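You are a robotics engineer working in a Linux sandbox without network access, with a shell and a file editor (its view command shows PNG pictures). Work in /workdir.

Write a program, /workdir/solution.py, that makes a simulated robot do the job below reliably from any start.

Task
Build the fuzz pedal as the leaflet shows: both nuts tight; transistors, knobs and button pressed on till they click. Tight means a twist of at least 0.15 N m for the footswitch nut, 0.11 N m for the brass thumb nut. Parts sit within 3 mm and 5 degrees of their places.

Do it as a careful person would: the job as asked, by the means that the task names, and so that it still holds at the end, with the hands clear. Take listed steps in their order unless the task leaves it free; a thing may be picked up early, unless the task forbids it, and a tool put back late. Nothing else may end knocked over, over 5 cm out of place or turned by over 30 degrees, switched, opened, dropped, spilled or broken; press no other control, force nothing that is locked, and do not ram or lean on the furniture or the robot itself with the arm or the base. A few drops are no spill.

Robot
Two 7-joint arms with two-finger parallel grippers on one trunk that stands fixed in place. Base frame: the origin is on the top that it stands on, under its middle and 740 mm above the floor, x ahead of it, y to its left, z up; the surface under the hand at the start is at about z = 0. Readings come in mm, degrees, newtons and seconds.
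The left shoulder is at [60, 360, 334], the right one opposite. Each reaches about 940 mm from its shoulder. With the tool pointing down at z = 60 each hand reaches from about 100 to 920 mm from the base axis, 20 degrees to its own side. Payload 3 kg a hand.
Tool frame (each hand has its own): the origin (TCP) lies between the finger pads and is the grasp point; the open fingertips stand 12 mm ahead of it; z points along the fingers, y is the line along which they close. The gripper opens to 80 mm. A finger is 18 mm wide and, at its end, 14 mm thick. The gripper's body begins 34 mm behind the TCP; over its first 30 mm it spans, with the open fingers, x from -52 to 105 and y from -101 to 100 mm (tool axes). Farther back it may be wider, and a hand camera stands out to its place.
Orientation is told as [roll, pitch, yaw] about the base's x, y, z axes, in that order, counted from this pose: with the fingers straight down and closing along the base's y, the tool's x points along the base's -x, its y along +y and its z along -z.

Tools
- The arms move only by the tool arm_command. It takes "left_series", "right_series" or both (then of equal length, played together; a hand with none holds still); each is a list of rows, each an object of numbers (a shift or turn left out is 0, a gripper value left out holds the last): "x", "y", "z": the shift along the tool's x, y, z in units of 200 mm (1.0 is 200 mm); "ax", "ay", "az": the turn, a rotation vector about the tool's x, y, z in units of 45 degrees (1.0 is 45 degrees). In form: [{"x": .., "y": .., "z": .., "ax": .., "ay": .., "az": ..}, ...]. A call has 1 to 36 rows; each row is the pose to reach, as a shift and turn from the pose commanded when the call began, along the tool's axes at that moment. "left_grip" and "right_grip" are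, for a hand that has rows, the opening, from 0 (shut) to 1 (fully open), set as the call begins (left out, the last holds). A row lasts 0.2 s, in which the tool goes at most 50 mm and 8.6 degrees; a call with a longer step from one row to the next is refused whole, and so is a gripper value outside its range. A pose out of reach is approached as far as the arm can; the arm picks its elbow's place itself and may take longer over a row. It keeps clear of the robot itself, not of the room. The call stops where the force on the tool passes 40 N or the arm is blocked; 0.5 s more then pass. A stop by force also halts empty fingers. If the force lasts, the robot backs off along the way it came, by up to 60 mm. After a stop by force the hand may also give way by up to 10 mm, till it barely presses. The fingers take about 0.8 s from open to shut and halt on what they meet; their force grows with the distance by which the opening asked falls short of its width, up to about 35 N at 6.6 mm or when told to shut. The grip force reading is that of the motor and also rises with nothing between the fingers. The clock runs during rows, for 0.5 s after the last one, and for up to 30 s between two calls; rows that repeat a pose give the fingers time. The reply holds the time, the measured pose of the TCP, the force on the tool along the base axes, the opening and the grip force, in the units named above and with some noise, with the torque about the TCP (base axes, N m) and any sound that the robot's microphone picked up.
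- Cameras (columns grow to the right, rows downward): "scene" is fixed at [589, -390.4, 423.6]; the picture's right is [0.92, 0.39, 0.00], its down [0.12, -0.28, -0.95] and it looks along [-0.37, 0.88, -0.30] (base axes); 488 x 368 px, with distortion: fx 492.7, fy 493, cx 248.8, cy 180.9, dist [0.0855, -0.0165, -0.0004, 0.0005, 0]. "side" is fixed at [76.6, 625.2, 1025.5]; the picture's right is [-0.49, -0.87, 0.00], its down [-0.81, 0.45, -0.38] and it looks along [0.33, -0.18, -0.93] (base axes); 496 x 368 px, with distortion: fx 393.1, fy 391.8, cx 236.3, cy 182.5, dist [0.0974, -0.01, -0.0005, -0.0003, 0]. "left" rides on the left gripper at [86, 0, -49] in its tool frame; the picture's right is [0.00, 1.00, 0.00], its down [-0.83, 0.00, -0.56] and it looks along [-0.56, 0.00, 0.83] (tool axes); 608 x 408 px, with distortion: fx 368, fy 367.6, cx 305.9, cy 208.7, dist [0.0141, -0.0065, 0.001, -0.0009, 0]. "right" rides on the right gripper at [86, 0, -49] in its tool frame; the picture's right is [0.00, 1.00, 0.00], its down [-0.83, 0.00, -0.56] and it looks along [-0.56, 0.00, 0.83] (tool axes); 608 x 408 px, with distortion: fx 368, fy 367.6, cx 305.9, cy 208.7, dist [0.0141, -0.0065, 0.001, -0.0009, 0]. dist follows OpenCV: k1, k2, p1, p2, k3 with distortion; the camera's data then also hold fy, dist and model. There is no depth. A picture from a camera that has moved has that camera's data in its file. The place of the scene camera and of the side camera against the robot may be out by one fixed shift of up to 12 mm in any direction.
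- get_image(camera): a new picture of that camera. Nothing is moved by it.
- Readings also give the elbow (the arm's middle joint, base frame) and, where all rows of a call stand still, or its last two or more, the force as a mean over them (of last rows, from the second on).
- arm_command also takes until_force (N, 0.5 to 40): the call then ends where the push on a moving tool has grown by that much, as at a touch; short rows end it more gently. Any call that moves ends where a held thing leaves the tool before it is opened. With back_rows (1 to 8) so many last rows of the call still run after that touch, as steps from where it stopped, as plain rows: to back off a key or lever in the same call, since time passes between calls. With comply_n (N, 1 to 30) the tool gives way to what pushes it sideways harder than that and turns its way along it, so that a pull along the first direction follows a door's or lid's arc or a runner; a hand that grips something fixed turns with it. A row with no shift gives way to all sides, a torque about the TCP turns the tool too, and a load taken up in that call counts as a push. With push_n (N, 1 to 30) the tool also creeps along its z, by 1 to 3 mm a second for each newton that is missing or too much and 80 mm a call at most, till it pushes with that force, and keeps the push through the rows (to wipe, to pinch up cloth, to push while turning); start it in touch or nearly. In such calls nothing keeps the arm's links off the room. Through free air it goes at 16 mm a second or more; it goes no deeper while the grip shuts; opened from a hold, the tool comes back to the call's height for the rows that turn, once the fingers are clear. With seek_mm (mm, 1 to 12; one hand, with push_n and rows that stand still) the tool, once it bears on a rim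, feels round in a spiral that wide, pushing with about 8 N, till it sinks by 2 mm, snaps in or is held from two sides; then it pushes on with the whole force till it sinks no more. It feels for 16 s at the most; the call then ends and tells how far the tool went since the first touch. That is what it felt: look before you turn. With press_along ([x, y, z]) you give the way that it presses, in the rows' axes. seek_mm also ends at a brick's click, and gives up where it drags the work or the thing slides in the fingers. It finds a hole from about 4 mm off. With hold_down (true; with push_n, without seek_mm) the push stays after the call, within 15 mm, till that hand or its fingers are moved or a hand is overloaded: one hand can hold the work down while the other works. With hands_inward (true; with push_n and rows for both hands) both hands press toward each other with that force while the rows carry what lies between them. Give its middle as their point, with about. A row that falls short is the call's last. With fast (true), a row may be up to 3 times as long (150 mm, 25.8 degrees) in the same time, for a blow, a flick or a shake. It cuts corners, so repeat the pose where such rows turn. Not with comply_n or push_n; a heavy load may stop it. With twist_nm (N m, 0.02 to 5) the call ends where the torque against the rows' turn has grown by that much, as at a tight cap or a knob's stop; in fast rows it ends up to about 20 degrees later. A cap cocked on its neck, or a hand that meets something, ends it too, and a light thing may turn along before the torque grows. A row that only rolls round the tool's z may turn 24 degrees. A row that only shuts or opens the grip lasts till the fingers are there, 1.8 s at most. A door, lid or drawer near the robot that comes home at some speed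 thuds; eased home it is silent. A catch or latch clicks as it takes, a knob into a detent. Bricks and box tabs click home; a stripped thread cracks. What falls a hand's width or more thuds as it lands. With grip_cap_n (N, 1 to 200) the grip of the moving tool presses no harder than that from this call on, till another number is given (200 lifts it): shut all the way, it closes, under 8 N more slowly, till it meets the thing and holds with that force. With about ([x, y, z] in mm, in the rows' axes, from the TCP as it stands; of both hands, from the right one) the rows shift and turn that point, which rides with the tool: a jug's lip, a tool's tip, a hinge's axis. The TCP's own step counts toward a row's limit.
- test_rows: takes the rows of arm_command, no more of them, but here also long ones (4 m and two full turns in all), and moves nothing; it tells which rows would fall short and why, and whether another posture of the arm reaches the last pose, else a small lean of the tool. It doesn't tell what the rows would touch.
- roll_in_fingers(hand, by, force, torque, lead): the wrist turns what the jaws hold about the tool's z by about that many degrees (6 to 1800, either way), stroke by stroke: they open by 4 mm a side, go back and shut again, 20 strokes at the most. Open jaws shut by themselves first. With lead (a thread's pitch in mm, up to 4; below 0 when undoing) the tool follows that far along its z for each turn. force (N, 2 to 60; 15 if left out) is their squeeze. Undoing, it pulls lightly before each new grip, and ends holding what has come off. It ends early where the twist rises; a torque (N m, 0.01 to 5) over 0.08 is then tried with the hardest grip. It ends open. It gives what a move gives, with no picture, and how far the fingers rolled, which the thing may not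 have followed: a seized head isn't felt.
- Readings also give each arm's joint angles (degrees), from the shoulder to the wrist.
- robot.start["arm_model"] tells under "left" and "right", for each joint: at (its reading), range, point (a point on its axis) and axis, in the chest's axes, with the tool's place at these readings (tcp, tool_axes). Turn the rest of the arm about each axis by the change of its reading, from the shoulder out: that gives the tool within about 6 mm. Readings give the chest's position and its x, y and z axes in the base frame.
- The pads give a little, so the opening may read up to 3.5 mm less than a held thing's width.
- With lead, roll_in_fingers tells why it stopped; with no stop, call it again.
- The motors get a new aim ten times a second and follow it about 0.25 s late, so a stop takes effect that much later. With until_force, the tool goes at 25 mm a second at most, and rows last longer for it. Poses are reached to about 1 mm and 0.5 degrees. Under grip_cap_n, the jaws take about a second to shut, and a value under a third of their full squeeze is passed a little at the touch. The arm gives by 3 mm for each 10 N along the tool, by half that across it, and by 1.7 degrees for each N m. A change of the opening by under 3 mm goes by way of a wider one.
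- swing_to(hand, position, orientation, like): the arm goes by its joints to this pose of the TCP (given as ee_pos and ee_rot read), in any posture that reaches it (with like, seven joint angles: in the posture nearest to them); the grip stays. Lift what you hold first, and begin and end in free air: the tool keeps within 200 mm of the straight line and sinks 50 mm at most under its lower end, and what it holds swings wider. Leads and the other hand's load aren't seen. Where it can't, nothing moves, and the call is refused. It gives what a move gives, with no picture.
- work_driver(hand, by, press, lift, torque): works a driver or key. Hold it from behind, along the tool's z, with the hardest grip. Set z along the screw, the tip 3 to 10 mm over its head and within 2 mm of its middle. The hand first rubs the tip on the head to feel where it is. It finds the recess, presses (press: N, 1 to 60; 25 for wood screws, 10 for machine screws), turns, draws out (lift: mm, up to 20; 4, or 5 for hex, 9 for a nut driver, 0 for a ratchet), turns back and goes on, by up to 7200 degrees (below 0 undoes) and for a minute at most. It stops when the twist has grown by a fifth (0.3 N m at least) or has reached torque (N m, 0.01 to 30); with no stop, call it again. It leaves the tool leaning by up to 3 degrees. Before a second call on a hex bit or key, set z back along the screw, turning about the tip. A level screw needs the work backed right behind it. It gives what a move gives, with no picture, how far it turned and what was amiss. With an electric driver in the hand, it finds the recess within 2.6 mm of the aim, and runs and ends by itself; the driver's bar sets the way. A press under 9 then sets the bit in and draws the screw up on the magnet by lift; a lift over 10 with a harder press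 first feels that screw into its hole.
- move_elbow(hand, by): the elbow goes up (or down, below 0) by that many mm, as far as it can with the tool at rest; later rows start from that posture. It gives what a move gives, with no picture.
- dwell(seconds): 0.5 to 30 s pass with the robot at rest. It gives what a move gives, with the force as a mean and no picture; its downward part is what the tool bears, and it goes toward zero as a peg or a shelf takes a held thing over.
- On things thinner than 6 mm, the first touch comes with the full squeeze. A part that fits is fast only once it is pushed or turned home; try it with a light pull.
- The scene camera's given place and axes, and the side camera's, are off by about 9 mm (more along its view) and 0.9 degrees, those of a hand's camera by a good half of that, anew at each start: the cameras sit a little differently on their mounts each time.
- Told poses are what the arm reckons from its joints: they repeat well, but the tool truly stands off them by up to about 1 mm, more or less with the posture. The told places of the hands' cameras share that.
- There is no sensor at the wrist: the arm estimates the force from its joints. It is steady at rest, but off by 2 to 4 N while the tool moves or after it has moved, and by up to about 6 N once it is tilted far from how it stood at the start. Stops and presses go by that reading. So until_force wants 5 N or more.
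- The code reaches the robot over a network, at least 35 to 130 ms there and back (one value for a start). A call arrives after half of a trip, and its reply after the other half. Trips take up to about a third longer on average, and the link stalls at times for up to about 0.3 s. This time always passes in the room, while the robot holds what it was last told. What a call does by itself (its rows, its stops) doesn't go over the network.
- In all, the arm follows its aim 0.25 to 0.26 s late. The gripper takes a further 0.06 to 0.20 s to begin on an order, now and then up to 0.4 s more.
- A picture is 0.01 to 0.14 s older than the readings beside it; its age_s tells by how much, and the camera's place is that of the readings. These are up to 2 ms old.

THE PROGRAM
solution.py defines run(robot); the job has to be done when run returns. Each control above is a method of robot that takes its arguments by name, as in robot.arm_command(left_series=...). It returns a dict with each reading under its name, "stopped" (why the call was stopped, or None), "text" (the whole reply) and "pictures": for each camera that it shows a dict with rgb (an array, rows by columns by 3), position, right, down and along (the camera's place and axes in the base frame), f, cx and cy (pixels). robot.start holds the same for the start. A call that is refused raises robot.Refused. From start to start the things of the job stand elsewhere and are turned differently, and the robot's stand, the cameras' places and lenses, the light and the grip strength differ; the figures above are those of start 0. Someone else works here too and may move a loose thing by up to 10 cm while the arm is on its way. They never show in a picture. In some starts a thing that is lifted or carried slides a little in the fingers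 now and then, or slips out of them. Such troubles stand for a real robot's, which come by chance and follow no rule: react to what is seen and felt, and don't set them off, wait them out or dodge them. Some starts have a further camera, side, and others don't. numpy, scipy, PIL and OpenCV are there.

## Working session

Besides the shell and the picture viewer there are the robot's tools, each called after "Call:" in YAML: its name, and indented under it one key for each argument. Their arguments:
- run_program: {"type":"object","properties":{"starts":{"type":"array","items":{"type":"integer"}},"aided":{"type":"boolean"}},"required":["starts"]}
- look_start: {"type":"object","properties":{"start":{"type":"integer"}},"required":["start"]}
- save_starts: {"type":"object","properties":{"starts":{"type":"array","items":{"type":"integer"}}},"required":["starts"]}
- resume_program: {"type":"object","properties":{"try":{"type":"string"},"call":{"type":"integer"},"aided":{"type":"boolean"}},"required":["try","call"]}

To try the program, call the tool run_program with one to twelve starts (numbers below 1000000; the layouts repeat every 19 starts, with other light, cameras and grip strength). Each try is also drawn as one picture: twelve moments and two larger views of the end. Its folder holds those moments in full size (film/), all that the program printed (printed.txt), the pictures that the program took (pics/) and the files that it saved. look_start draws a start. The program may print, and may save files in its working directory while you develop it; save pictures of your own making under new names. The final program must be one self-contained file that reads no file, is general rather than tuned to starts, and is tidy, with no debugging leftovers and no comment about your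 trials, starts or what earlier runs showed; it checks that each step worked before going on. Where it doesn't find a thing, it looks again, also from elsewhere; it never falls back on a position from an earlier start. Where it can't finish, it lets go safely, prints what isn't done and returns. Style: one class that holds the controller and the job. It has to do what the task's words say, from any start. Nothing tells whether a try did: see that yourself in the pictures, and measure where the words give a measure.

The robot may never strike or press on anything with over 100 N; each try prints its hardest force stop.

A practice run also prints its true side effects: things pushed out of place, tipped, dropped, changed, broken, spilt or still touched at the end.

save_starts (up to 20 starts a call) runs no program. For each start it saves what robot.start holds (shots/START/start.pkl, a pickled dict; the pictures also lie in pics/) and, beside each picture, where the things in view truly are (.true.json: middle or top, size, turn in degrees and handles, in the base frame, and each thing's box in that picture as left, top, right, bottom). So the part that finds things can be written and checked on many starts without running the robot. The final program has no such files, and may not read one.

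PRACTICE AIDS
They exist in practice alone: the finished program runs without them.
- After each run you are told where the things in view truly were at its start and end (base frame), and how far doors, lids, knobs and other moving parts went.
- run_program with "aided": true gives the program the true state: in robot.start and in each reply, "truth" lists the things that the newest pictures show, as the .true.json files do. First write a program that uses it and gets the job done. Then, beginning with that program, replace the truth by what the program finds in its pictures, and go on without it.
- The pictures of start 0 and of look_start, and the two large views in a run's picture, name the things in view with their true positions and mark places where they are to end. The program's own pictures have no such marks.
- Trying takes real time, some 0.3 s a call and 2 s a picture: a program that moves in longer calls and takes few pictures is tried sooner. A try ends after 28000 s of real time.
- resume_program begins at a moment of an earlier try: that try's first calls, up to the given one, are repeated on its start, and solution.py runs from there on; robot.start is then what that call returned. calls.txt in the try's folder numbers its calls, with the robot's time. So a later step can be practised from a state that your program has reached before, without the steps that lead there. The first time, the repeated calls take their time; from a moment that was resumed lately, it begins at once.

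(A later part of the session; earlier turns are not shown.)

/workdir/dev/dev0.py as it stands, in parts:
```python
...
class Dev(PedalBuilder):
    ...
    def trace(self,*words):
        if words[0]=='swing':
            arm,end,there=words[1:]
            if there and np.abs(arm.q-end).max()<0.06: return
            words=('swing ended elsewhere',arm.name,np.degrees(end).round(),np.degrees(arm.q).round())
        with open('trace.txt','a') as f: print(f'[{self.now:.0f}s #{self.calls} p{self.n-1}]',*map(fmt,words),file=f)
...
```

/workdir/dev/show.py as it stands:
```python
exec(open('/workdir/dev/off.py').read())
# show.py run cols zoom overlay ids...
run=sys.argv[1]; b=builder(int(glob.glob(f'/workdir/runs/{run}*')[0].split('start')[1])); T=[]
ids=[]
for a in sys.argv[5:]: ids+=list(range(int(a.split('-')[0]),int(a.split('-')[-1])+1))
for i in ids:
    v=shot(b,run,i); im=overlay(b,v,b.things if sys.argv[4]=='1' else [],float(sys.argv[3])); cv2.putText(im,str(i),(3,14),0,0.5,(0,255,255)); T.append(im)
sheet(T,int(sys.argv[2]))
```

Call:
run_program:
  starts: [22,24,26,31,76]
  aided: true

```text
start 22: the program ran to its end; ended at 785 s after 540 calls; force stops 1, the hardest at 40 N; side effects: none; picture: runs/033_start22/film.png
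truly, at the start (base frame, mm): pedal base middle [286.0, 208.0, 29.0], turned 92.0 degrees; pedal battery middle [435.0, 274.0, 9.0], turned 29.0 degrees; fuzz circuit board middle [233.0, -33.0, 18.0], turned -178.0 degrees; spacer middle [384.0, 61.0, 9.0], turned -169.0 degrees; spacer middle [409.0, 177.0, 9.0], turned 39.0 degrees; footswitch middle [482.0, -78.0, 25.0], turned -169.0 degrees; pedal cover middle [378.0, 412.0, 22.0], turned -155.0 degrees; transistor middle [299.0, 20.0, 8.0], turned -33.0 degrees; pedal knob middle [248.0, 457.0, 8.0], turned 6.0 degrees; transistor middle [473.0, 194.0, 8.0], turned -154.0 degrees; pedal knob middle [97.0, 189.0, 8.0], turned 20.0 degrees; footswitch nut middle [409.0, 129.0, 5.0], turned -113.0 degrees; brass thumb nut middle [438.0, 219.0, 6.0], turned 35.0 degrees; footswitch button middle [195.0, 306.0, 6.0], turned -13.0 degrees; pedal leaflet middle [601.0, 221.0, 133.0], turned -88.0 degrees; switch tip middle [436.0, -135.0, 9.0], turned -90.0 degrees
truly, at the end (base frame, mm): pedal base middle [285.0, 204.0, 29.0], turned 93.0 degrees; pedal battery middle [255.0, 202.0, 15.0], turned 93.0 degrees; fuzz circuit board middle [257.0, 202.0, 44.0], turned 92.0 degrees; spacer middle [299.0, 204.0, 37.0], turned -75.0 degrees; spacer middle [215.0, 200.0, 37.0], turned 70.0 degrees; footswitch middle [347.0, 207.0, 43.0], turned 179.0 degrees; pedal cover middle [285.0, 204.0, 28.0], turned 93.0 degrees; transistor middle [276.0, 190.0, 36.0], turned -17.0 degrees; pedal knob middle [248.0, 187.0, 59.0], turned 25.0 degrees; transistor middle [274.0, 217.0, 36.0], turned 2.0 degrees; pedal knob middle [246.0, 216.0, 59.0], turned 40.0 degrees; footswitch nut middle [347.0, 207.0, 53.0], turned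 -149.0 degrees; brass thumb nut middle [215.0, 200.0, 54.0], turned 108.0 degrees; footswitch button middle [195.0, 306.0, 6.0], turned -13.0 degrees
Not done: button (the button is out of reach).
setbacks 10 real 726

start 24: the program ran to its end; ended at 757 s after 507 calls; force stops 0; side effects: none; picture: runs/033_start24/film.png
truly, at the start (base frame, mm): pedal base middle [412.0, 138.0, 29.0], turned 88.0 degrees; pedal battery middle [348.0, -1.0, 9.0], turned 138.0 degrees; fuzz circuit board middle [272.0, 291.0, 18.0], turned -84.0 degrees; spacer middle [261.0, -67.0, 9.0], turned 73.0 degrees; spacer middle [289.0, -36.0, 9.0], turned 76.0 degrees; footswitch middle [436.0, -5.0, 25.0], turned -68.0 degrees; pedal cover middle [118.0, 158.0, 22.0], turned -158.0 degrees; transistor middle [196.0, -110.0, 8.0], turned -47.0 degrees; pedal knob middle [372.0, 377.0, 8.0], turned -75.0 degrees; transistor middle [253.0, 186.0, 8.0], turned -79.0 degrees; pedal knob middle [296.0, 237.0, 8.0], turned -95.0 degrees; footswitch nut middle [199.0, 395.0, 5.0], turned 165.0 degrees; brass thumb nut middle [452.0, 246.0, 6.0], turned -81.0 degrees; footswitch button middle [210.0, 172.0, 6.0], turned 40.0 degrees; pedal leaflet middle [620.0, 170.0, 133.0], turned -90.0 degrees; switch tip middle [436.0, -135.0, 9.0], turned -90.0 degrees
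truly, at the end (base frame, mm): pedal base middle [338.0, 130.0, 29.0], turned 123.0 degrees; pedal battery middle [313.0, 113.0, 15.0], turned 123.0 degrees; fuzz circuit board middle [315.0, 114.0, 44.0], turned 123.0 degrees; spacer middle [280.0, 91.0, 37.0], turned 167.0 degrees; spacer middle [350.0, 138.0, 37.0], turned 65.0 degrees; footswitch middle [390.0, 164.0, 43.0], turned -60.0 degrees; pedal cover middle [338.0, 130.0, 28.0], turned 123.0 degrees; pedal knob middle [299.0, 121.0, 59.0], turned -41.0 degrees; pedal knob middle [314.0, 96.0, 59.0], turned 152.0 degrees; footswitch nut middle [390.0, 164.0, 53.0], turned 128.0 degrees; brass thumb nut middle [279.0, 92.0, 54.0], turned -34.0 degrees; footswitch button middle [390.0, 164.0, 67.0], turned 19.0 degrees
setbacks 1 real 715

start 26: the program ran to its end; ended at 664 s after 434 calls; force stops 1, the hardest at 40 N; side effects: none; picture: runs/033_start26/film.png
truly, at the start (base frame, mm): pedal base middle [396.0, 163.0, 29.0], turned -75.0 degrees; pedal battery middle [237.0, 137.0, 9.0], turned -152.0 degrees; fuzz circuit board middle [250.0, 36.0, 18.0], turned -88.0 degrees; spacer middle [337.0, -62.0, 9.0], turned -91.0 degrees; spacer middle [150.0, -6.0, 9.0], turned 130.0 degrees; footswitch middle [455.0, 50.0, 25.0], turned 74.0 degrees; pedal cover middle [347.0, 288.0, 22.0], turned 84.0 degrees; transistor middle [229.0, 264.0, 8.0], turned -97.0 degrees; pedal knob middle [258.0, 198.0, 8.0], turned 38.0 degrees; transistor middle [330.0, 28.0, 8.0], turned -139.0 degrees; pedal knob middle [175.0, 314.0, 8.0], turned -80.0 degrees; footswitch nut middle [89.0, 228.0, 5.0], turned 80.0 degrees; brass thumb nut middle [372.0, 363.0, 6.0], turned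 -13.0 degrees; footswitch button middle [436.0, 357.0, 6.0], turned 138.0 degrees; pedal leaflet middle [613.0, 176.0, 133.0], turned -89.0 degrees; switch tip middle [436.0, -135.0, 9.0], turned -90.0 degrees
truly, at the end (base frame, mm): pedal base middle [350.0, 138.0, 29.0], turned 52.0 degrees; pedal battery middle [326.0, 157.0, 15.0], turned 52.0 degrees; fuzz circuit board middle [328.0, 156.0, 44.0], turned 52.0 degrees; spacer middle [361.0, 130.0, 37.0], turned -8.0 degrees; spacer middle [295.0, 182.0, 37.0], turned 112.0 degrees; footswitch middle [399.0, 100.0, 43.0], turned 138.0 degrees; pedal cover middle [350.0, 138.0, 28.0], turned 52.0 degrees; transistor middle [350.0, 156.0, 36.0], turned -7.0 degrees; pedal knob middle [258.0, 198.0, 8.0], turned 38.0 degrees; transistor middle [334.0, 135.0, 36.0], turned -71.0 degrees; pedal knob middle [175.0, 314.0, 8.0], turned -80.0 degrees; footswitch nut middle [399.0, 100.0, 53.0], turned 163.0 degrees; brass thumb nut middle [295.0, 181.0, 54.0], turned -22.0 degrees; footswitch button middle [436.0, 357.0, 6.0], turned 138.0 degrees
Not done: footswitch nut, knob, knob, button (the cover is not where it was).
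setbacks 7 real 640

start 31: the program ran to its end; ended at 746 s after 508 calls; force stops 0; side effects: none; picture: runs/033_start31/film.png
truly, at the start (base frame, mm): pedal base middle [321.0, 201.0, 29.0], turned -84.0 degrees; pedal battery middle [326.0, 108.0, 9.0], turned 152.0 degrees; fuzz circuit board middle [179.0, -20.0, 18.0], turned -105.0 degrees; spacer middle [294.0, 14.0, 9.0], turned -12.0 degrees; spacer middle [401.0, 100.0, 9.0], turned -101.0 degrees; footswitch middle [138.0, 162.0, 25.0], turned -149.0 degrees; pedal cover middle [378.0, 338.0, 22.0], turned -101.0 degrees; transistor middle [454.0, 96.0, 8.0], turned 84.0 degrees; pedal knob middle [226.0, 61.0, 8.0], turned -114.0 degrees; transistor middle [303.0, -33.0, 8.0], turned -130.0 degrees; pedal knob middle [454.0, 151.0, 8.0], turned -112.0 degrees; footswitch nut middle [370.0, 487.0, 5.0], turned 170.0 degrees; brass thumb nut middle [300.0, 414.0, 6.0], turned -75.0 degrees; footswitch button middle [168.0, 347.0, 6.0], turned -76.0 degrees; pedal leaflet middle [608.0, 166.0, 133.0], turned -93.0 degrees; switch tip middle [436.0, -135.0, 9.0], turned -90.0 degrees
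truly, at the end (base frame, mm): pedal base middle [321.0, 202.0, 29.0], turned -83.0 degrees; pedal battery middle [350.0, 206.0, 15.0], turned -82.0 degrees; fuzz circuit board middle [347.0, 205.0, 44.0], turned -83.0 degrees; spacer middle [390.0, 211.0, 37.0], turned -8.0 degrees; spacer middle [307.0, 200.0, 37.0], turned -61.0 degrees; footswitch middle [259.0, 194.0, 43.0], turned -176.0 degrees; pedal cover middle [320.0, 202.0, 28.0], turned -83.0 degrees; transistor middle [332.0, 189.0, 36.0], turned 32.0 degrees; pedal knob middle [356.0, 221.0, 59.0], turned 179.0 degrees; transistor middle [328.0, 216.0, 36.0], turned -74.0 degrees; pedal knob middle [360.0, 192.0, 59.0], turned -44.0 degrees; footswitch nut middle [259.0, 194.0, 53.0], turned -124.0 degrees; brass thumb nut middle [390.0, 211.0, 54.0], turned -41.0 degrees; footswitch button middle [168.0, 347.0, 6.0], turned -76.0 degrees
Not done: button (the fingers met something on the way to the button).
setbacks 9 real 692

start 76: the program ran to its end; ended at 361 s after 228 calls; force stops 0; side effects: none; picture: runs/033_start76/film.png
truly, at the start (base frame, mm): pedal base middle [224.0, 680.0, 29.0], turned -179.0 degrees; pedal battery middle [407.0, 278.0, 9.0], turned 88.0 degrees; fuzz circuit board middle [267.0, 399.0, 18.0], turned 128.0 degrees; spacer middle [439.0, 616.0, 9.0], turned 2.0 degrees; spacer middle [382.0, 512.0, 9.0], turned 148.0 degrees; footswitch middle [213.0, 314.0, 25.0], turned 126.0 degrees; pedal cover middle [398.0, 704.0, 22.0], turned -91.0 degrees; transistor middle [410.0, 457.0, 8.0], turned 12.0 degrees; pedal knob middle [211.0, 530.0, 8.0], turned 126.0 degrees; transistor middle [296.0, 226.0, 8.0], turned 54.0 degrees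; pedal knob middle [261.0, 510.0, 8.0], turned -89.0 degrees; footswitch nut middle [408.0, 572.0, 5.0], turned 139.0 degrees; brass thumb nut middle [358.0, 555.0, 6.0], turned 83.0 degrees; footswitch button middle [171.0, 532.0, 6.0], turned -84.0 degrees; guitar leaflet middle [620.0, -150.0, 133.0], turned -90.0 degrees; black pickup middle [396.0, 95.0, 16.0], turned -94.0 degrees
truly, at the end (base frame, mm): pedal base middle [185.0, 674.0, 29.0], turned 93.0 degrees; pedal battery middle [154.0, 672.0, 15.0], turned 93.0 degrees; fuzz circuit board middle [306.0, 598.0, 18.0], turned 123.0 degrees; spacer middle [439.0, 616.0, 9.0], turned 2.0 degrees; spacer middle [382.0, 512.0, 9.0], turned 148.0 degrees; footswitch middle [213.0, 314.0, 25.0], turned 126.0 degrees; pedal cover middle [398.0, 704.0, 22.0], turned -91.0 degrees; transistor middle [410.0, 457.0, 8.0], turned 12.0 degrees; pedal knob middle [211.0, 530.0, 8.0], turned 126.0 degrees; transistor middle [296.0, 226.0, 8.0], turned 54.0 degrees; pedal knob middle [261.0, 510.0, 8.0], turned -89.0 degrees; footswitch nut middle [408.0, 572.0, 5.0], turned 139.0 degrees; brass thumb nut middle [358.0, 555.0, 6.0], turned 83.0 degrees; footswitch button middle [171.0, 532.0, 6.0], turned -84.0 degrees
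Not done: board, transistor, transistor, spacer, spacer, footswitch, cover, thumb nut, footswitch nut, knob, knob, button (the arm found no way).
setbacks 7 real 303
```

```bash
cd /workdir; cat > dev/sb.sh <<'E'
#!/bin/bash
# setbacks with context
cd /workdir; for d in runs/$1*; do echo "== $d"; grep -B${2:-2} -E "SETBACK|SLID|refused" $d/trace.txt | grep -v "^--" | cut -c1-${3:-230} | tr -s ' ' | head -${4:-40}; done
E
chmod +x dev/sb.sh; dev/sb.sh 033 2 260 34
```

```text
== runs/033_start22
[224s #158 p55] locate board 0.80 419 [0.74 1.03 0.52 0. 0. 0.56]
[224s #158 p55] grip transistor 0.52 0.72 22 [ 0.45 0. 0.1 -0. 0.11 0. ]
[224s #158 p55] SLID
[231s #165 p56] down 19 [-2.39 0.29 1.02 0. -0.29 0.02] [ 0.9 -1.7 14.8]
[232s #166 p56] down 26 [-2.54 0.43 1.12 0. -0.39 0.02] [-0.8 -7.6 31.6]
[232s #166 p56] SETBACK the transistor did not click
[514s #354 p96] stroke 280 280.06 3067.47 False 0.95 -0.08 15.10
[522s #357 p96] stroke 280 71.86 3347.53 True 0.65 0.09 15.10
[524s #359 p96] SETBACK the thumb nut did not get tight
[743s #508 p118] true in hand [ 0.7 0.4 -0.4] tilt 0 yaw 35
[743s #508 p119] grip knob 0.30 0.56 86 [ 0.22 -0.02 1.28 0. 1.33 -0. ]
[743s #508 p119] SLID
[749s #511 p119] pick knob right 2.23 [ 0. 0. 15. 0. 180. 0.]
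[753s #514 p120] locate knob 0.36 119 [ 0.48 0.14 0.02 0. 0. -0.05]
[753s #514 p120] SETBACK the knob is not where it was
[767s #529 p126] locate cover 0.87 124 [ 0.54 0.12 0.22 0. 0. -0.04]
[767s #529 p126] grip knob 0.42 0.73 84 [-1.02 0.05 0.95 -0. 1.39 -0. ]
[767s #529 p126] SLID
[775s #538 p128] saved 538
[775s #538 p128] ==== STEP button
[775s #538 p128] SETBACK the button is out of reach
[775s #538 p128] SETBACK the button is out of reach
[775s #538 p128] SETBACK the button is out of reach
[775s #538 p128] SETBACK the button is out of reach
[775s #538 p128] SETBACK the button is out of reach
[775s #538 p128] SETBACK the button is out of reach
[775s #538 p128] SETBACK the button is out of reach
== runs/033_start24
[343s #235 p80] true in hand [ 1.3 1. -0.6] tilt 0 yaw 134
[343s #235 p81] in hand 0.74 49 [ 0.43 0.2 0. 0. -0. -0. ]
[344s #236 p81] swing refused it found no way there; nothing moved left [-69.3, 14.7, 4.2, -142.8, -2.4, 157.7, -137.8] [-159.5, -15.5, 119.2, -147.3, 30.0, 152.0, -153.7]
[344s #236 p81] SETBACK the arm found no way
[391s #273 p92] locate base 0.79 327 [ 0.14 0.38 -0.31 -0. -0. 0.08]
[391s #273 p92] grip footswitch 0.40 0.62 58 [-0.06 0.01 0.23 -0. 1.26 0. ]
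[391s #273 p92] SLID
== runs/033_start26
[161s #90 p35] locate base 0.74 1345 [ 0.17 -0.16 0.97 0. 0. -0.13]
[161s #90 p35] grip battery 0.42 0.76 41 [-1.53 0.12 0.02 -0. -0.11 0. ]
[161s #90 p35] SLID
[300s #225 p71] locate base 0.79 702 [-0.01 -0.19 0.23 0. -0. -0.16]
[300s #225 p71] grip footswitch 0.27 0.61 84 [-0.32 -0.04 -3.71 0. -0.34 0. ]
[300s #225 p71] SLID
[569s #379 p94] locate cover 0.68 65 [-4.21 2.17 -0. 0. -0. -1.89]
[569s #379 p94] confirm footswitch nut 0.19 127 [ 0. -0.02 1.36 0. 0. 0. ]
[569s #379 p94] SETBACK the footswitch nut is not all the way down
[574s #381 p95] locate cover 0.34 203 [-0.02 0.39 -0. 0. 0. 0.04]
[574s #381 p95] SETBACK the cover is not where it was
[598s #395 p100] > arm_command {'until_force': 20} stopped in row 4 (left hand): the force on the tool passed its limit at 40 N (the readings are from after the stop); the commanded pose is now the measured one | stops so far: 1, the hardest at 40 N
[598s #395 p100] on thread [ -0.87 0.7 -10.41 -0.4 0.1 0.08] [-0.4 -1. 1.1]
[598s #395 p100] SETBACK the footswitch nut did not meet its thread
[605s #402 p102] on thread [-0.04 -0.5 -3.68 0. 0.1 -0.26] [ 0.4 -0.9 0.1]
[611s #404 p102] stroke 280 280.34 0.00 False 2.88 0.02 0.00
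[615s #405 p102] SETBACK the fingers did not close on the footswitch nut
[623s #409 p102] swing ended elsewhere left [-104. -6. 55. -158. 12. 154. 3.] [ -99. -6. 51. -159. 11. 155. 4.]
[623s #410 p103] locate cover 0.13 195 [ 1.42 0.33 -0.03 0. 0. -5.74]
[623s #410 p103] SETBACK the cover is not where it was
[638s #423 p108] on thread [ 0.38 0.07 -4.39 0. 0.1 -0.19] [ 0. -1.6 -0.8]
[644s #425 p108] stroke 280 280.33 0.00 False 4.39 -0.12 0.00
[648s #426 p108] SETBACK the fingers did not close on the footswitch nut
[657s #429 p108] swing ended elsewhere left [-100. 6. 70. -161. -10. 142. -79.] [ -96. 5. 66. -161. -8. 142. -80.]
[659s #431 p109] locate cover 0.15 289 [ 0.81 11.69 -0.01 -0. -0. -5.88]
[659s #431 p109] SETBACK the cover is not where it was
== runs/033_start31
[166s #100 p34] pick board right 3.45 [ 10.5 0. 17. 180. -0. 0. ]
[168s #102 p35] locate board 0.13 620 [-3.38 11.47 0.02 -0. 0. -5.79]
[168s #102 p35] SETBACK the board is not where it was
[339s #253 p83] true in hand [ 1.2 -0.7 -0.8] tilt 0 yaw -90
[339s #253 p84] in hand 0.51 57 [ 0.54 -0.34 0. 0. 0. 0. ]
[341s #255 p84] swing refused it found no way there; nothing moved right [58.3, 53.3, 16.7, -76.1, -3.9, 142.6, 9.6] [63.9, 69.7, 13.2, -36.8, -15.5, 87.8, -143.2]
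[487s #331 p94] > swing_to {'hand': 'left', 'position': [385.9100946818128, -23.60291124158852, 201.98213000720187], 'orientation': [2.8624992133171654e-14, 0.0, -32.74840280792364], 'like': [131.45344957339591, 26.83721111707811, -82.6052851173053, 133.5287
[487s #331 p94] swing ended elsewhere left [-131. 27. 83. -134. -36. 131. -36.] [-129. 25. 82. -137. -36. 136. -43.]
[487s #331 p94] SETBACK the footswitch nut slipped out of the fingers
[699s #465 p131] locate button 0.87 102 [-0.38 0.54 0.25 -0. -0. 0. ]
[701s #467 p132] locate button 0.81 204 [-0.95 -0.05 0.68 -0. 0. 0. ]
[702s #468 p132] SETBACK the fingers met something on the way to the button
[706s #471 p133] locate button 0.93 102 [ 0.17 -0.06 0.06 -0. -0. -0. ]
[707s #473 p134] locate button 0.84 204 [-0.31 -0.04 0.21 -0. -0. -0. ]
[708s #474 p134] SETBACK the fingers met something on the way to the button
[712s #477 p135] locate button 0.95 102 [ 0.17 0.25 -0.1 -0. -0. -0. ]
[713s #479 p136] locate button 0.83 204 [-0.19 -0.04 0.15 -0. -0. -0. ]
[714s #480 p136] SETBACK the fingers met something on the way to the button
[718s #483 p137] locate button 0.95 102 [ 0.09 -0.18 -0.06 -0. 0. 0. ]
[720s #485 p138] locate button 0.80 204 [ 0.54 0.06 -0.39 -0. -0. 0. ]
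[721s #486 p138] SETBACK the fingers met something on the way to the button
[724s #489 p139] locate button 0.92 102 [-0.05 0.18 0.07 -0. -0. 0. ]
[726s #491 p140] locate button 0.81 204 [-0.24 -0.04 0.17 -0. -0. -0. ]
[727s #492 p140] SETBACK the fingers met something on the way to the button
[730s #495 p141] locate button 0.89 102 [ 0.03 -0.2 -0.01 -0. 0. -0. ]
[732s #497 p142] locate button 0.68 204 [-0.02 0.03 0.02 -0. -0. -0. ]
[733s #498 p142] SETBACK the fingers met something on the way to the button
[736s #501 p143] locate button 0.98 102 [-0.04 -0.04 -0.03 -0. -0. -0. ]
[738s #503 p144] locate button 0.85 204 [-0.39 -0.01 0.29 -0. 0. -0. ]
[739s #504 p144] SETBACK the fingers met something on the way to the button
== runs/033_start76
[143s #75 p26] in hand 0.92 48 [-0.21 -0.24 -0. 0. 0. -0.12]
[146s #77 p26] swing ended elsewhere left [ -77. -11. 70. -163. 27. 157. -75.] [ -73. -10. 66. -164. 23. 158. -72.]
[146s #77 p26] swing refused it found no way there; nothing moved left [-73.3, -9.5, 65.8, -163.5, 23.2, 158.2, -72.1] [-62.9, 28.8, 113.4, -154.3, -39.1, 135.0, 36.9]
[194s #111 p35] true in hand [0. 0.3 0.3] tilt 0 yaw 0
[194s #111 p36] in hand 0.61 341 [-0.19 0.68 -0. 0. 0. 0.23]
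[197s #113 p36] swing refused it found no way there; nothing moved left [-15.3, -16.5, 62.4, -151.3, 23.4, 141.1, -50.3] [-20.8, 11.3, 91.3, -159.3, -29.2, 156.4, 50.1]
[197s #113 p36] SETBACK the arm found no way
[220s #128 p39] true in hand [-0.2 0.8 0.4] tilt 0 yaw 0
[220s #128 p40] in hand 0.63 341 [-0.16 0.02 -0. 0. -0. -0.01]
[223s #130 p40] swing refused it found no way there; nothing moved left [-12.0, -15.2, 58.9, -151.5, 21.0, 141.7, -48.8] [-20.5, 11.3, 91.1, -159.2, -29.3, 156.2, 50.2]
[223s #130 p40] SETBACK the arm found no way
[246s #145 p43] true in hand [-0.1 0.6 0.4] tilt 0 yaw 1
[246s #145 p44] in hand 0.61 341 [-0.37 -0.11 -0. 0. 0. 0.39]
[249s #147 p44] swing refused it found no way there; nothing moved left [-12.1, -14.9, 58.9, -151.3, 20.4, 141.7, -48.7] [-20.3, 11.8, 90.6, -159.1, -29.9, 156.0, 50.6]
[249s #147 p44] SETBACK the arm found no way
[265s #159 p47] true in hand [0.5 0. 0.4] tilt 0 yaw 1
[265s #159 p48] in hand 0.62 344 [-0.48 0.15 -0. 0. 0. 0.24]
[269s #161 p48] swing refused it found no way there; nothing moved left [-15.2, -16.4, 62.3, -151.3, 23.7, 141.4, -51.2] [-20.3, 12.3, 90.5, -159.0, -30.6, 155.8, 51.0]
[269s #161 p48] SETBACK the arm found no way
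[286s #173 p51] true in hand [ 0.1 -0.1 0.2] tilt 0 yaw 0
[286s #173 p52] in hand 0.62 345 [-0.56 0.17 0. 0. 0. -0.12]
[289s #175 p52] swing refused it found no way there; nothing moved left [-15.2, -16.4, 62.3, -151.2, 23.5, 141.1, -51.0] [-20.8, 11.9, 91.2, -159.2, -30.5, 156.0, 50.7]
[289s #175 p52] SETBACK the arm found no way
[312s #190 p55] true in hand [ 0.3 0.2 -0. ] tilt 0 yaw 1
[312s #190 p56] in hand 0.58 345 [-0.53 0.7 0. 0. 0. 0.49]
[315s #192 p56] swing refused it found no way there; nothing moved left [-15.5, -16.2, 62.5, -151.2, 22.9, 141.3, -50.4] [-20.9, 11.3, 91.4, -159.3, -28.9, 156.4, 50.1]
[315s #192 p56] SETBACK the arm found no way
[338s #207 p59] true in hand [-0.5 0.4 0.1] tilt 0 yaw 0
[338s #207 p60] in hand 0.63 344 [-0.33 0.16 0. -0. 0. 0. ]
[342s #209 p60] swing refused it found no way there; nothing moved left [-14.0, -16.0, 61.1, -151.6, 22.8, 141.7, -50.0] [-21.0, 10.8, 91.8, -159.4, -28.6, 156.6, 49.7]
[342s #209 p60] SETBACK the arm found no way
[343s #210 p60] swing ended elsewhere left [ -43. 2. 87. -151. -3. 141. -32.] [ -33. -0. 78. -152. 0. 141. -34.]
[343s #210 p60] swing refused it found no way there; nothing moved left [-33.2, -0.2, 77.7, -151.5, 0.4, 141.2, -34.2] [-71.4, 19.5, 112.6, -151.1, -28.5, 140.0, -13.2]
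```

```bash
cd /workdir; tr -s ' ' < runs/033_start26/trace.txt | awk '/STEP thumb nut/{f=1} f' | cut -c1-150 | head -75; echo; for s in 22 24 26; do grep -A3 -B2 SLID runs/033_start$s/trace.txt | grep -E "true in hand|grip|SLID" | tr -s ' ' | cut -c1-120; done
```

```text
[336s #254 p78] ==== STEP thumb nut
[336s #254 p78] pick thumb nut right 2.70 [ 0. 0. 14.5 0. 180. 0. ]
[339s #255 p78] swing ended elsewhere right [ 64. 58. 7. -66. -7. 123. -78.] [ 62. 58. 10. -65. -10. 123. -77.]
[339s #256 p79] locate thumb nut 0.83 94 [ 0.84 -0.12 0.04 -0. -0. 0. ]
[340s #258 p80] locate thumb nut 0.58 188 [-0.03 0.05 0.15 -0. -0. 0. ]
[342s #260 p80] gripped [ 0.24 -0.16 -0.22 -0.1 0.2 -0.1 ] 15.00 [ 0. -0.1 1. ]
[342s #261 p80] true in hand [ 1. -0.5 -0.6] tilt 0 yaw -118
[342s #261 p81] in hand 0.61 57 [ 0.81 0.03 0. 0. -0. 0. ]
[346s #264 p81] true in hand [ 1.6 -0.9 -0.3] tilt 0 yaw -119
[346s #264 p82] locate cover 0.84 144 [-0.36 0.32 -0.07 -0. -0. 0.21]
[346s #264 p82] grip thumb nut 0.72 0.92 57 [-0.98 0.02 0.96 -0. -0.8 0. ]
[348s #266 p82] true in hand [ 2. -0.5 -0. ] tilt 0 yaw -119
[348s #266 p83] locate cover 0.78 342 [ 0.32 0.21 0.14 0. -0. -0.32]
[348s #266 p83] grip thumb nut 0.70 0.73 57 [ 0.24 0.02 -0.02 -0. -0.64 0. ]
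[349s #267 p83] over [ -0.08 0.05 -10.75 0.1 -0.2 -0.32]
[350s #268 p83] on thread [-0.24 -0.38 -5.95 0.1 -0.2 -0.32] [-1.1 -0.3 5.5]
[356s #270 p83] stroke 270 269.88 0.00 False 4.15 0.00 15.00
[362s #273 p83] stroke 270 54.68 269.88 True 0.45 0.03 15.00
[368s #276 p83] stroke 270 269.88 324.55 False -0.75 0.12 15.00
[376s #279 p83] stroke 270 191.38 594.43 True -0.05 0.02 15.00
[383s #282 p83] stroke 270 269.98 785.80 False -0.05 0.03 14.70
[390s #285 p83] stroke 270 115.48 1055.78 True -0.35 0.09 14.70
[397s #288 p83] stroke 270 270.08 1171.26 False 0.35 -0.06 14.70
[405s #291 p83] stroke 270 269.78 1441.33 False -0.15 -0.18 14.70
[414s #294 p83] stroke 270 269.68 1711.11 False -0.05 0.06 14.70
[421s #297 p83] stroke 270 187.78 1980.79 True 0.15 0.16 14.70
[426s #300 p83] stroke 270 12.68 2168.56 True 0.25 -0.09 14.70
[430s #303 p83] stroke 270 18.08 2208.56 True 0.35 0.04 14.70
[433s #306 p83] stroke 270 7.28 2248.56 True 0.25 -0.03 14.70
[437s #311 p84] locate cover 0.95 210 [-0.59 -0.21 -0. -0. 0. -0.13]
[437s #311 p84] confirm thumb nut 0.88 71 [ 0.05 -0.03 -0.84 0. 0. 0. ]
[437s #311 p84] true seat thumb nut [0.2 1.1] foot 49.00 want 49.00 tilt 0
[437s #311 p84] saved 311
[437s #311 p84] ==== STEP footswitch nut
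[437s #311 p84] pick footswitch nut right 8.50 [ 0. 0. 17.48 0. 146. 0. ]
[446s #315 p85] locate footswitch nut 0.60 137 [ 0.61 -1.77 0.12 -0. -0. -0. ]
[447s #317 p86] locate footswitch nut 0.56 274 [-0.04 0.47 0.19 -0. -0. 0. ]
[450s #319 p86] gripped [ 0.25 -0.34 -0.19 -0.04 -0. 0.08] 22.40 [ 0.6 -0.6 1.5]
[450s #320 p86] true in hand [-0.3 -0.7 -0.4] tilt 0 yaw 49
[450s #320 p87] in hand 0.49 106 [ 0.92 -0.21 0. 0. 0. 0. ]
[456s #324 p87] true in hand [ 2.3 -0.4 -1.1] tilt 0 yaw 49
[456s #324 p88] grip footswitch nut 0.84 0.92 105 [ 0.23 -0.02 0.04 -0. 0.49 -0. ]
[463s #327 p88] pick footswitch nut right 2.60 [ 0. 0. 14.5 0. 180. 0. ]
[468s #330 p89] locate footswitch nut 0.51 134 [ 0.2 -4.38 0.03 0. -0. -0. ]
[469s #332 p90] locate footswitch nut 0.53 270 [-0.09 0.27 0.23 -0. -0. -0. ]
[472s #334 p90] gripped [ 0.27 -0.09 0.56 -0.1 -0. 0.15] 22.40 [0.8 0.5 0.4]
[472s #335 p90] true in hand [-0.3 -1. -0.5] tilt 0 yaw 108
[472s #335 p91] in hand 0.62 95 [ 0.31 0.03 -0. -0. 0. -0. ]
[475s #338 p91] true in hand [ 0.9 -0.1 0.2] tilt 0 yaw 108
[475s #338 p92] locate cover 0.87 244 [ 0.62 -0.1 0.15 -0. 0. 0.08]
[475s #338 p92] grip footswitch nut 0.63 0.80 96 [ 0.34 -0. 0.04 0. -1.36 -0. ]
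[476s #340 p92] true in hand [ 0.3 -0.6 -0.3] tilt 0 yaw 108
[476s #340 p93] locate cover 0.81 408 [-0.07 0.05 0.23 -0. -0. 0.01]
[476s #340 p93] grip footswitch nut 0.57 0.76 96 [ 0.4 0.02 -0.01 -0. -1.59 -0. ]
[478s #341 p93] over [ 0.25 0.13 -23.03 0.1 0.2 0.1 ]
[479s #342 p93] on thread [-0.5 0.22 -5.63 -0. 0.2 0.1 ] [-2.2 -0.3 4. ]
[487s #344 p93] stroke 280 280.50 0.00 False 4.63 0.08 22.40
[496s #347 p93] stroke 280 279.90 280.50 False 0.23 0.03 22.80
[506s #350 p93] stroke 280 279.90 560.39 False -0.17 0.12 22.80
[515s #353 p93] stroke 280 280.10 840.29 False 0.03 -0.12 22.40
[523s #356 p93] stroke 280 280.10 1120.38 False -0.17 0.06 22.80
[533s #359 p93] stroke 280 280.20 1400.48 False 0.53 -0.03 22.80
[544s #362 p93] stroke 280 280.10 1680.68 False 0.43 -0.04 22.40
[552s #365 p93] stroke 280 280.00 1960.77 False 0.23 0.16 22.40
[558s #368 p93] stroke 280 7.10 2240.77 True 1.13 0.09 22.00
[561s #371 p93] stroke 280 8.60 2280.77 True 0.33 0.09 22.40
[564s #374 p93] stroke 280 15.50 2320.77 True 0.03 0.02 22.40
[569s #379 p94] locate cover 0.68 65 [-4.21 2.17 -0. 0. -0. -1.89]
[569s #379 p94] confirm footswitch nut 0.19 127 [ 0. -0.02 1.36 0. 0. 0. ]
[569s #379 p94] SETBACK the footswitch nut is not all the way down
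[574s #381 p95] locate cover 0.34 203 [-0.02 0.39 -0. 0. 0. 0.04]
[574s #381 p95] SETBACK the cover is not where it was
[587s #389 p98] survey 3 ['r', 'r', 'l'] [ 0 5 6 77]
[587s #389 p98] found cover 0.46 [320.93 89.08 6. ] -17.10
[594s #390 p98] swing ended elsewhere left [ -92. -18. 49. -169. 31. 153. -41.] [ -88. -17. 44. -169. 28. 153. -38.]

[224s #158 p55] grip transistor 0.52 0.72 22 [ 0.45 0. 0.1 -0. 0.11 0. ]
[224s #158 p55] SLID
[226s #160 p55] true in hand [ 18.6 -18.2 9.7] tilt 0 yaw 25
[226s #160 p55] true in hand [ 2.5 -0.3 -0.3] tilt 0 yaw -49
[743s #508 p118] true in hand [ 0.7 0.4 -0.4] tilt 0 yaw 35
[743s #508 p119] grip knob 0.30 0.56 86 [ 0.22 -0.02 1.28 0. 1.33 -0. ]
[743s #508 p119] SLID
[767s #529 p126] grip knob 0.42 0.73 84 [-1.02 0.05 0.95 -0. 1.39 -0. ]
[767s #529 p126] SLID
[768s #531 p126] true in hand [29.5 -7.1 16. ] tilt 0 yaw 38
[768s #531 p126] true in hand [ 0.9 -0.2 1.7] tilt 1 yaw 54
[391s #273 p92] grip footswitch 0.40 0.62 58 [-0.06 0.01 0.23 -0. 1.26 0. ]
[391s #273 p92] SLID
[393s #275 p92] true in hand [ 1.3 -0.1 0.4] tilt 1 yaw 0
[393s #275 p93] grip footswitch 0.65 0.64 68 [-0.72 0.02 0.43 -0. 0.47 0. ]
[161s #90 p35] grip battery 0.42 0.76 41 [-1.53 0.12 0.02 -0. -0.11 0. ]
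[161s #90 p35] SLID
[300s #225 p71] grip footswitch 0.27 0.61 84 [-0.32 -0.04 -3.71 0. -0.34 0. ]
[300s #225 p71] SLID
```

```bash
cd /workdir; tr -s ' ' < runs/033_start22/trace.txt | awk '$2>="#150" && $2<="#180" && length($2)==4' | cut -c1-150; tr -s ' ' < runs/033_start31/trace.txt | awk '/STEP button/{f=1} f' | head -8 | cut -c1-200; grep -n "^468\|^467" runs/033_start31/calls.txt | cut -c1-400; head -c 600 runs/033_start31/calls.txt
```

```text
[217s #150 p52] locate transistor 0.76 59 [ 0.43 -0.06 0.04 -0. 0. 0. ]
[218s #152 p53] locate transistor 0.73 118 [-0.02 -0.05 0.08 -0. 0. -0. ]
[221s #154 p53] gripped [-0.33 -0.1 0.02 0. -0.1 0.1 ] 9.10 [-1.3 -0.7 0.2]
[221s #155 p53] true in hand [ 0.2 -0.5 -0.7] tilt 0 yaw -49
[221s #155 p54] in hand 0.71 22 [ 0.69 0.34 0. -0. 0. -0. ]
[224s #158 p54] true in hand [1.1 0.2 0. ] tilt 0 yaw -48
[224s #158 p55] locate board 0.80 419 [0.74 1.03 0.52 0. 0. 0.56]
[224s #158 p55] grip transistor 0.52 0.72 22 [ 0.45 0. 0.1 -0. 0.11 0. ]
[224s #158 p55] SLID
[226s #160 p55] true in hand [ 18.6 -18.2 9.7] tilt 0 yaw 25
[226s #160 p55] true in hand [ 2.5 -0.3 -0.3] tilt 0 yaw -49
[226s #160 p56] locate board 0.65 957 [ 0. -0.2 0.49 0. 0. -0.29]
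[226s #160 p56] grip transistor 0.88 0.88 22 [-0.01 0. -0.01 -0. -0.33 0. ]
[227s #161 p56] over [ 0.49 -0.26 -7.49 0.2 0.01 0.02]
[228s #162 p56] down 7 [-0.13 -0.35 -4.89 0.2 0.01 0.02] [ 0. -0.5 -0.6]
[229s #163 p56] down 13 [-2.67 0.28 0.92 0. -0.39 0.02] [1.1 1.2 6.8]
[230s #164 p56] down 13 [-2.46 0.22 0.52 0. -0.39 0.02] [0.4 1.8 2.1]
[231s #165 p56] down 19 [-2.39 0.29 1.02 0. -0.29 0.02] [ 0.9 -1.7 14.8]
[232s #166 p56] down 26 [-2.54 0.43 1.12 0. -0.39 0.02] [-0.8 -7.6 31.6]
[232s #166 p56] SETBACK the transistor did not click
[236s #169 p56] true in hand [ 2.9 -0.8 -0.5] tilt 11 yaw -46
[236s #169 p57] grip transistor 0.61 0.72 22 [-0.98 -0.01 1.27 0. 0.12 0. ]
[242s #172 p57] pick transistor right 6.18 [ 0. 0. 18.5 0. 180. 0. ]
[244s #174 p58] locate transistor 0.73 59 [-3.54 -0.1 0.02 0. 0. 0. ]
[245s #176 p59] locate transistor 0.72 118 [-0.03 -0.05 0.06 -0. 0. -0. ]
[248s #178 p59] gripped [ 0.1 0.31 -0. 0. -0.1 0.1 ] 9.10 [ 0.1 -1. 0.6]
[248s #179 p59] true in hand [ 1. 0.6 -0.6] tilt 0 yaw -46
[248s #179 p60] in hand 0.39 22 [ 0.03 -0.16 -0. 0. -0. 0. ]
[695s #463 p130] ==== STEP button
[695s #463 p130] pick button right 22.77 [ -7. 0. 17.48 0. 146. 0. ]
[699s #465 p131] locate button 0.87 102 [-0.38 0.54 0.25 -0. -0. 0. ]
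[701s #467 p132] locate button 0.81 204 [-0.95 -0.05 0.68 -0. 0. 0. ]
[702s #468 p132] SETBACK the fingers met something on the way to the button
[704s #469 p132] pick button right 22.90 [ -7. 0. 17.48 0. 146. 0. ]
[706s #471 p133] locate button 0.93 102 [ 0.17 -0.06 0.06 -0. -0. -0. ]
[707s #473 p134] locate button 0.84 204 [-0.31 -0.04 0.21 -0. -0. -0. ]
467:467 701.1 s get_image
468:468 702.1 s arm_command
1 1.0 s arm_command
2 2.4 s arm_command
3 5.3 s swing_to
4 7.2 s swing_to
5 7.2 s get_image
6 9.8 s swing_to
7 9.9 s get_image
8 13.5 s swing_to
9 13.6 s get_image
10 15.7 s swing_to
11 15.8 s get_image
12 18.4 s swing_to
13 18.6 s get_image
14 20.9 s swing_to
15 21.0 s get_image
16 23.8 s swing_to
17 23.9 s get_image
18 27.8 s swing_to
19 27.8 s get_image
20 29.4 s swing_to
21 29.5 s get_image
22 32.1 s swing_to
23 35.2 s swing_to
24 37.5 s swing_to
25 37.6 s get_image
26 39.5 s swing_to
27 41.8 s swing_to
28 43.0 s swing_to
29 43.0 s get_image
30 45.9 s swing_to
31 46.0 s get_image
32 48.2 s
```

```bash
cd /workdir; tr -s ' ' < runs/033_start26/trace.txt | awk '/STEP battery/{f=1} /STEP board/{f=0} f' | tail -12 | cut -c1-130;  tr -s ' ' < runs/033_start26/trace.txt | awk '/STEP footswitch$/{f=1} /STEP cover/{f=0} f' | cut -c1-130; python3 dev/show.py 033_start26 3 1 1 93 94 95 96 97 98
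```

```text
[160s #88 p34] grip battery 0.59 0.70 47 [-1.08 -0.03 0.16 -0. -0.07 -0. ]
[161s #90 p34] true in hand [-0.6 -0.6 0.3] tilt 0 yaw 0
[161s #90 p35] locate base 0.74 1345 [ 0.17 -0.16 0.97 0. 0. -0.13]
[161s #90 p35] grip battery 0.42 0.76 41 [-1.53 0.12 0.02 -0. -0.11 0. ]
[161s #90 p35] SLID
[163s #92 p35] over [ 0.48 0.06 -10.97 -0.1 -0.29 0.37]
[164s #93 p35] down 7 [ 1.05 0.22 -6.77 -0.1 -0.29 0.37] [0.1 0.2 1.1]
[168s #97 p35] down 7 [ 1.52 -0.33 -6.77 -0.1 -0.19 -0.13] [0.2 1. 1.8]
[170s #99 p35] down 7 [-0.62 -0.22 1.23 -0.1 -0.29 -0.13] [0.1 0.7 2. ]
[173s #103 p36] confirm battery 0.79 81 [ 0.77 0.21 -0.31 0. -0. -0.33]
[173s #103 p36] true seat battery [0.2 0.8] foot 6.00 want 6.97 tilt 0
[173s #103 p36] saved 103
[286s #213 p66] ==== STEP footswitch
[286s #213 p66] pick footswitch right 2.00 [ 0. 0. 22. 0. 180. 0.]
[289s #215 p67] locate footswitch 0.66 200 [ 0.36 -0.03 0.02 -0. -0. -2.88]
[291s #217 p68] locate footswitch 0.65 404 [-0.02 0.15 0.36 0. -0. 1.55]
[294s #219 p68] gripped [-0.49 -0.49 0.27 -0.1 0.1 0.3 ] 19.20 [0.8 0.9 0.7]
[294s #220 p68] true in hand [-0.1 -0.4 0.1] tilt 0 yaw 179
[294s #220 p69] in hand 0.48 47 [ 0.19 -0.02 0. -0. 0. 0.12]
[298s #223 p69] true in hand [0.9 0.2 3.7] tilt 4 yaw 180
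[298s #223 p70] locate base 0.82 406 [-0.03 0.66 0.07 0. -0. -0.04]
[298s #223 p70] grip footswitch 0.07 0.49 65 [ 0.47 -0.07 -4.44 0. 0.26 0. ]
[300s #225 p70] true in hand [ 1.3 -0.5 4. ] tilt 4 yaw 180
[300s #225 p71] locate base 0.79 702 [-0.01 -0.19 0.23 0. -0. -0.16]
[300s #225 p71] grip footswitch 0.27 0.61 84 [-0.32 -0.04 -3.71 0. -0.34 0. ]
[300s #225 p71] SLID
[302s #227 p71] over [ -0.12 0.15 -10.04 -0.4 -0.14 0.05]
[303s #228 p71] down 7 [-0.28 0.07 -5.84 -0.3 -0.04 0.05] [-0.2 1.5 0.6]
[305s #230 p71] down 7 [ 0.48 -0.06 -1.04 0.1 -0.04 0.05] [-0.2 -0.2 1.1]
[308s #234 p72] confirm footswitch 0.70 181 [-0.2 -0.5 0.22 0. 0. 0.02]
[308s #234 p72] true seat footswitch [-0. -0.7] foot 18.00 want 18.23 tilt 0
[308s #234 p72] saved 234Traceback (most recent call last):
    m, n = a.shape[-2:]
    ^^^^
ValueError: not enough values to unpack (expected 2, got 0)

During handling of the above exception, another exception occurred:

Traceback (most recent call last):
  File "/workdir/dev/show.py", line 7, in <module>
    v=shot(b,run,i); im=overlay(b,v,b.things if sys.argv[4]=='1' else [],float(sys.argv[3])); cv2.putText(im,str(i),(3,14),0,0.5,(0,255,255)); T.append(im)
                        ~~~~~~~^^^^^^^^^^^^^^^^^^^^^^^^^^^^^^^^^^^^^^^^^^^^^^^^^^^^^^^^^^^^^
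  File "<string>", line 14, in overlay
  File "<string>", line 695, in outline
numpy.linalg.LinAlgError: 0-dimensional array given. Array must be at least two-dimensional
```

View /workdir/pics/s.png

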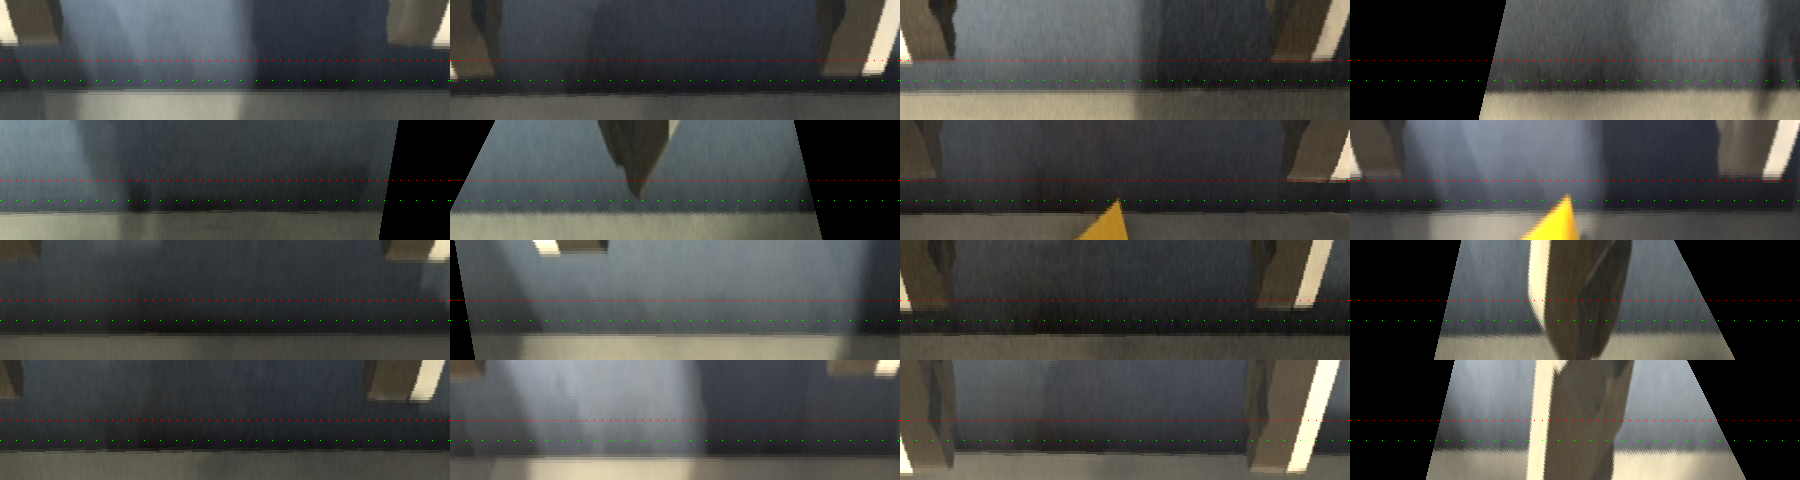

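```bash
cd /workdir; sed -i 's/b.things if sys.argv\[4\]==.1. else \[\]/[t for t in b.things if t.pose is not None] if sys.argv[4]=="1" else []/' dev/show.py; python3 dev/show.py 033_start26 3 1 1 93 94 95 96 97 98
```

```text
(no output)
```

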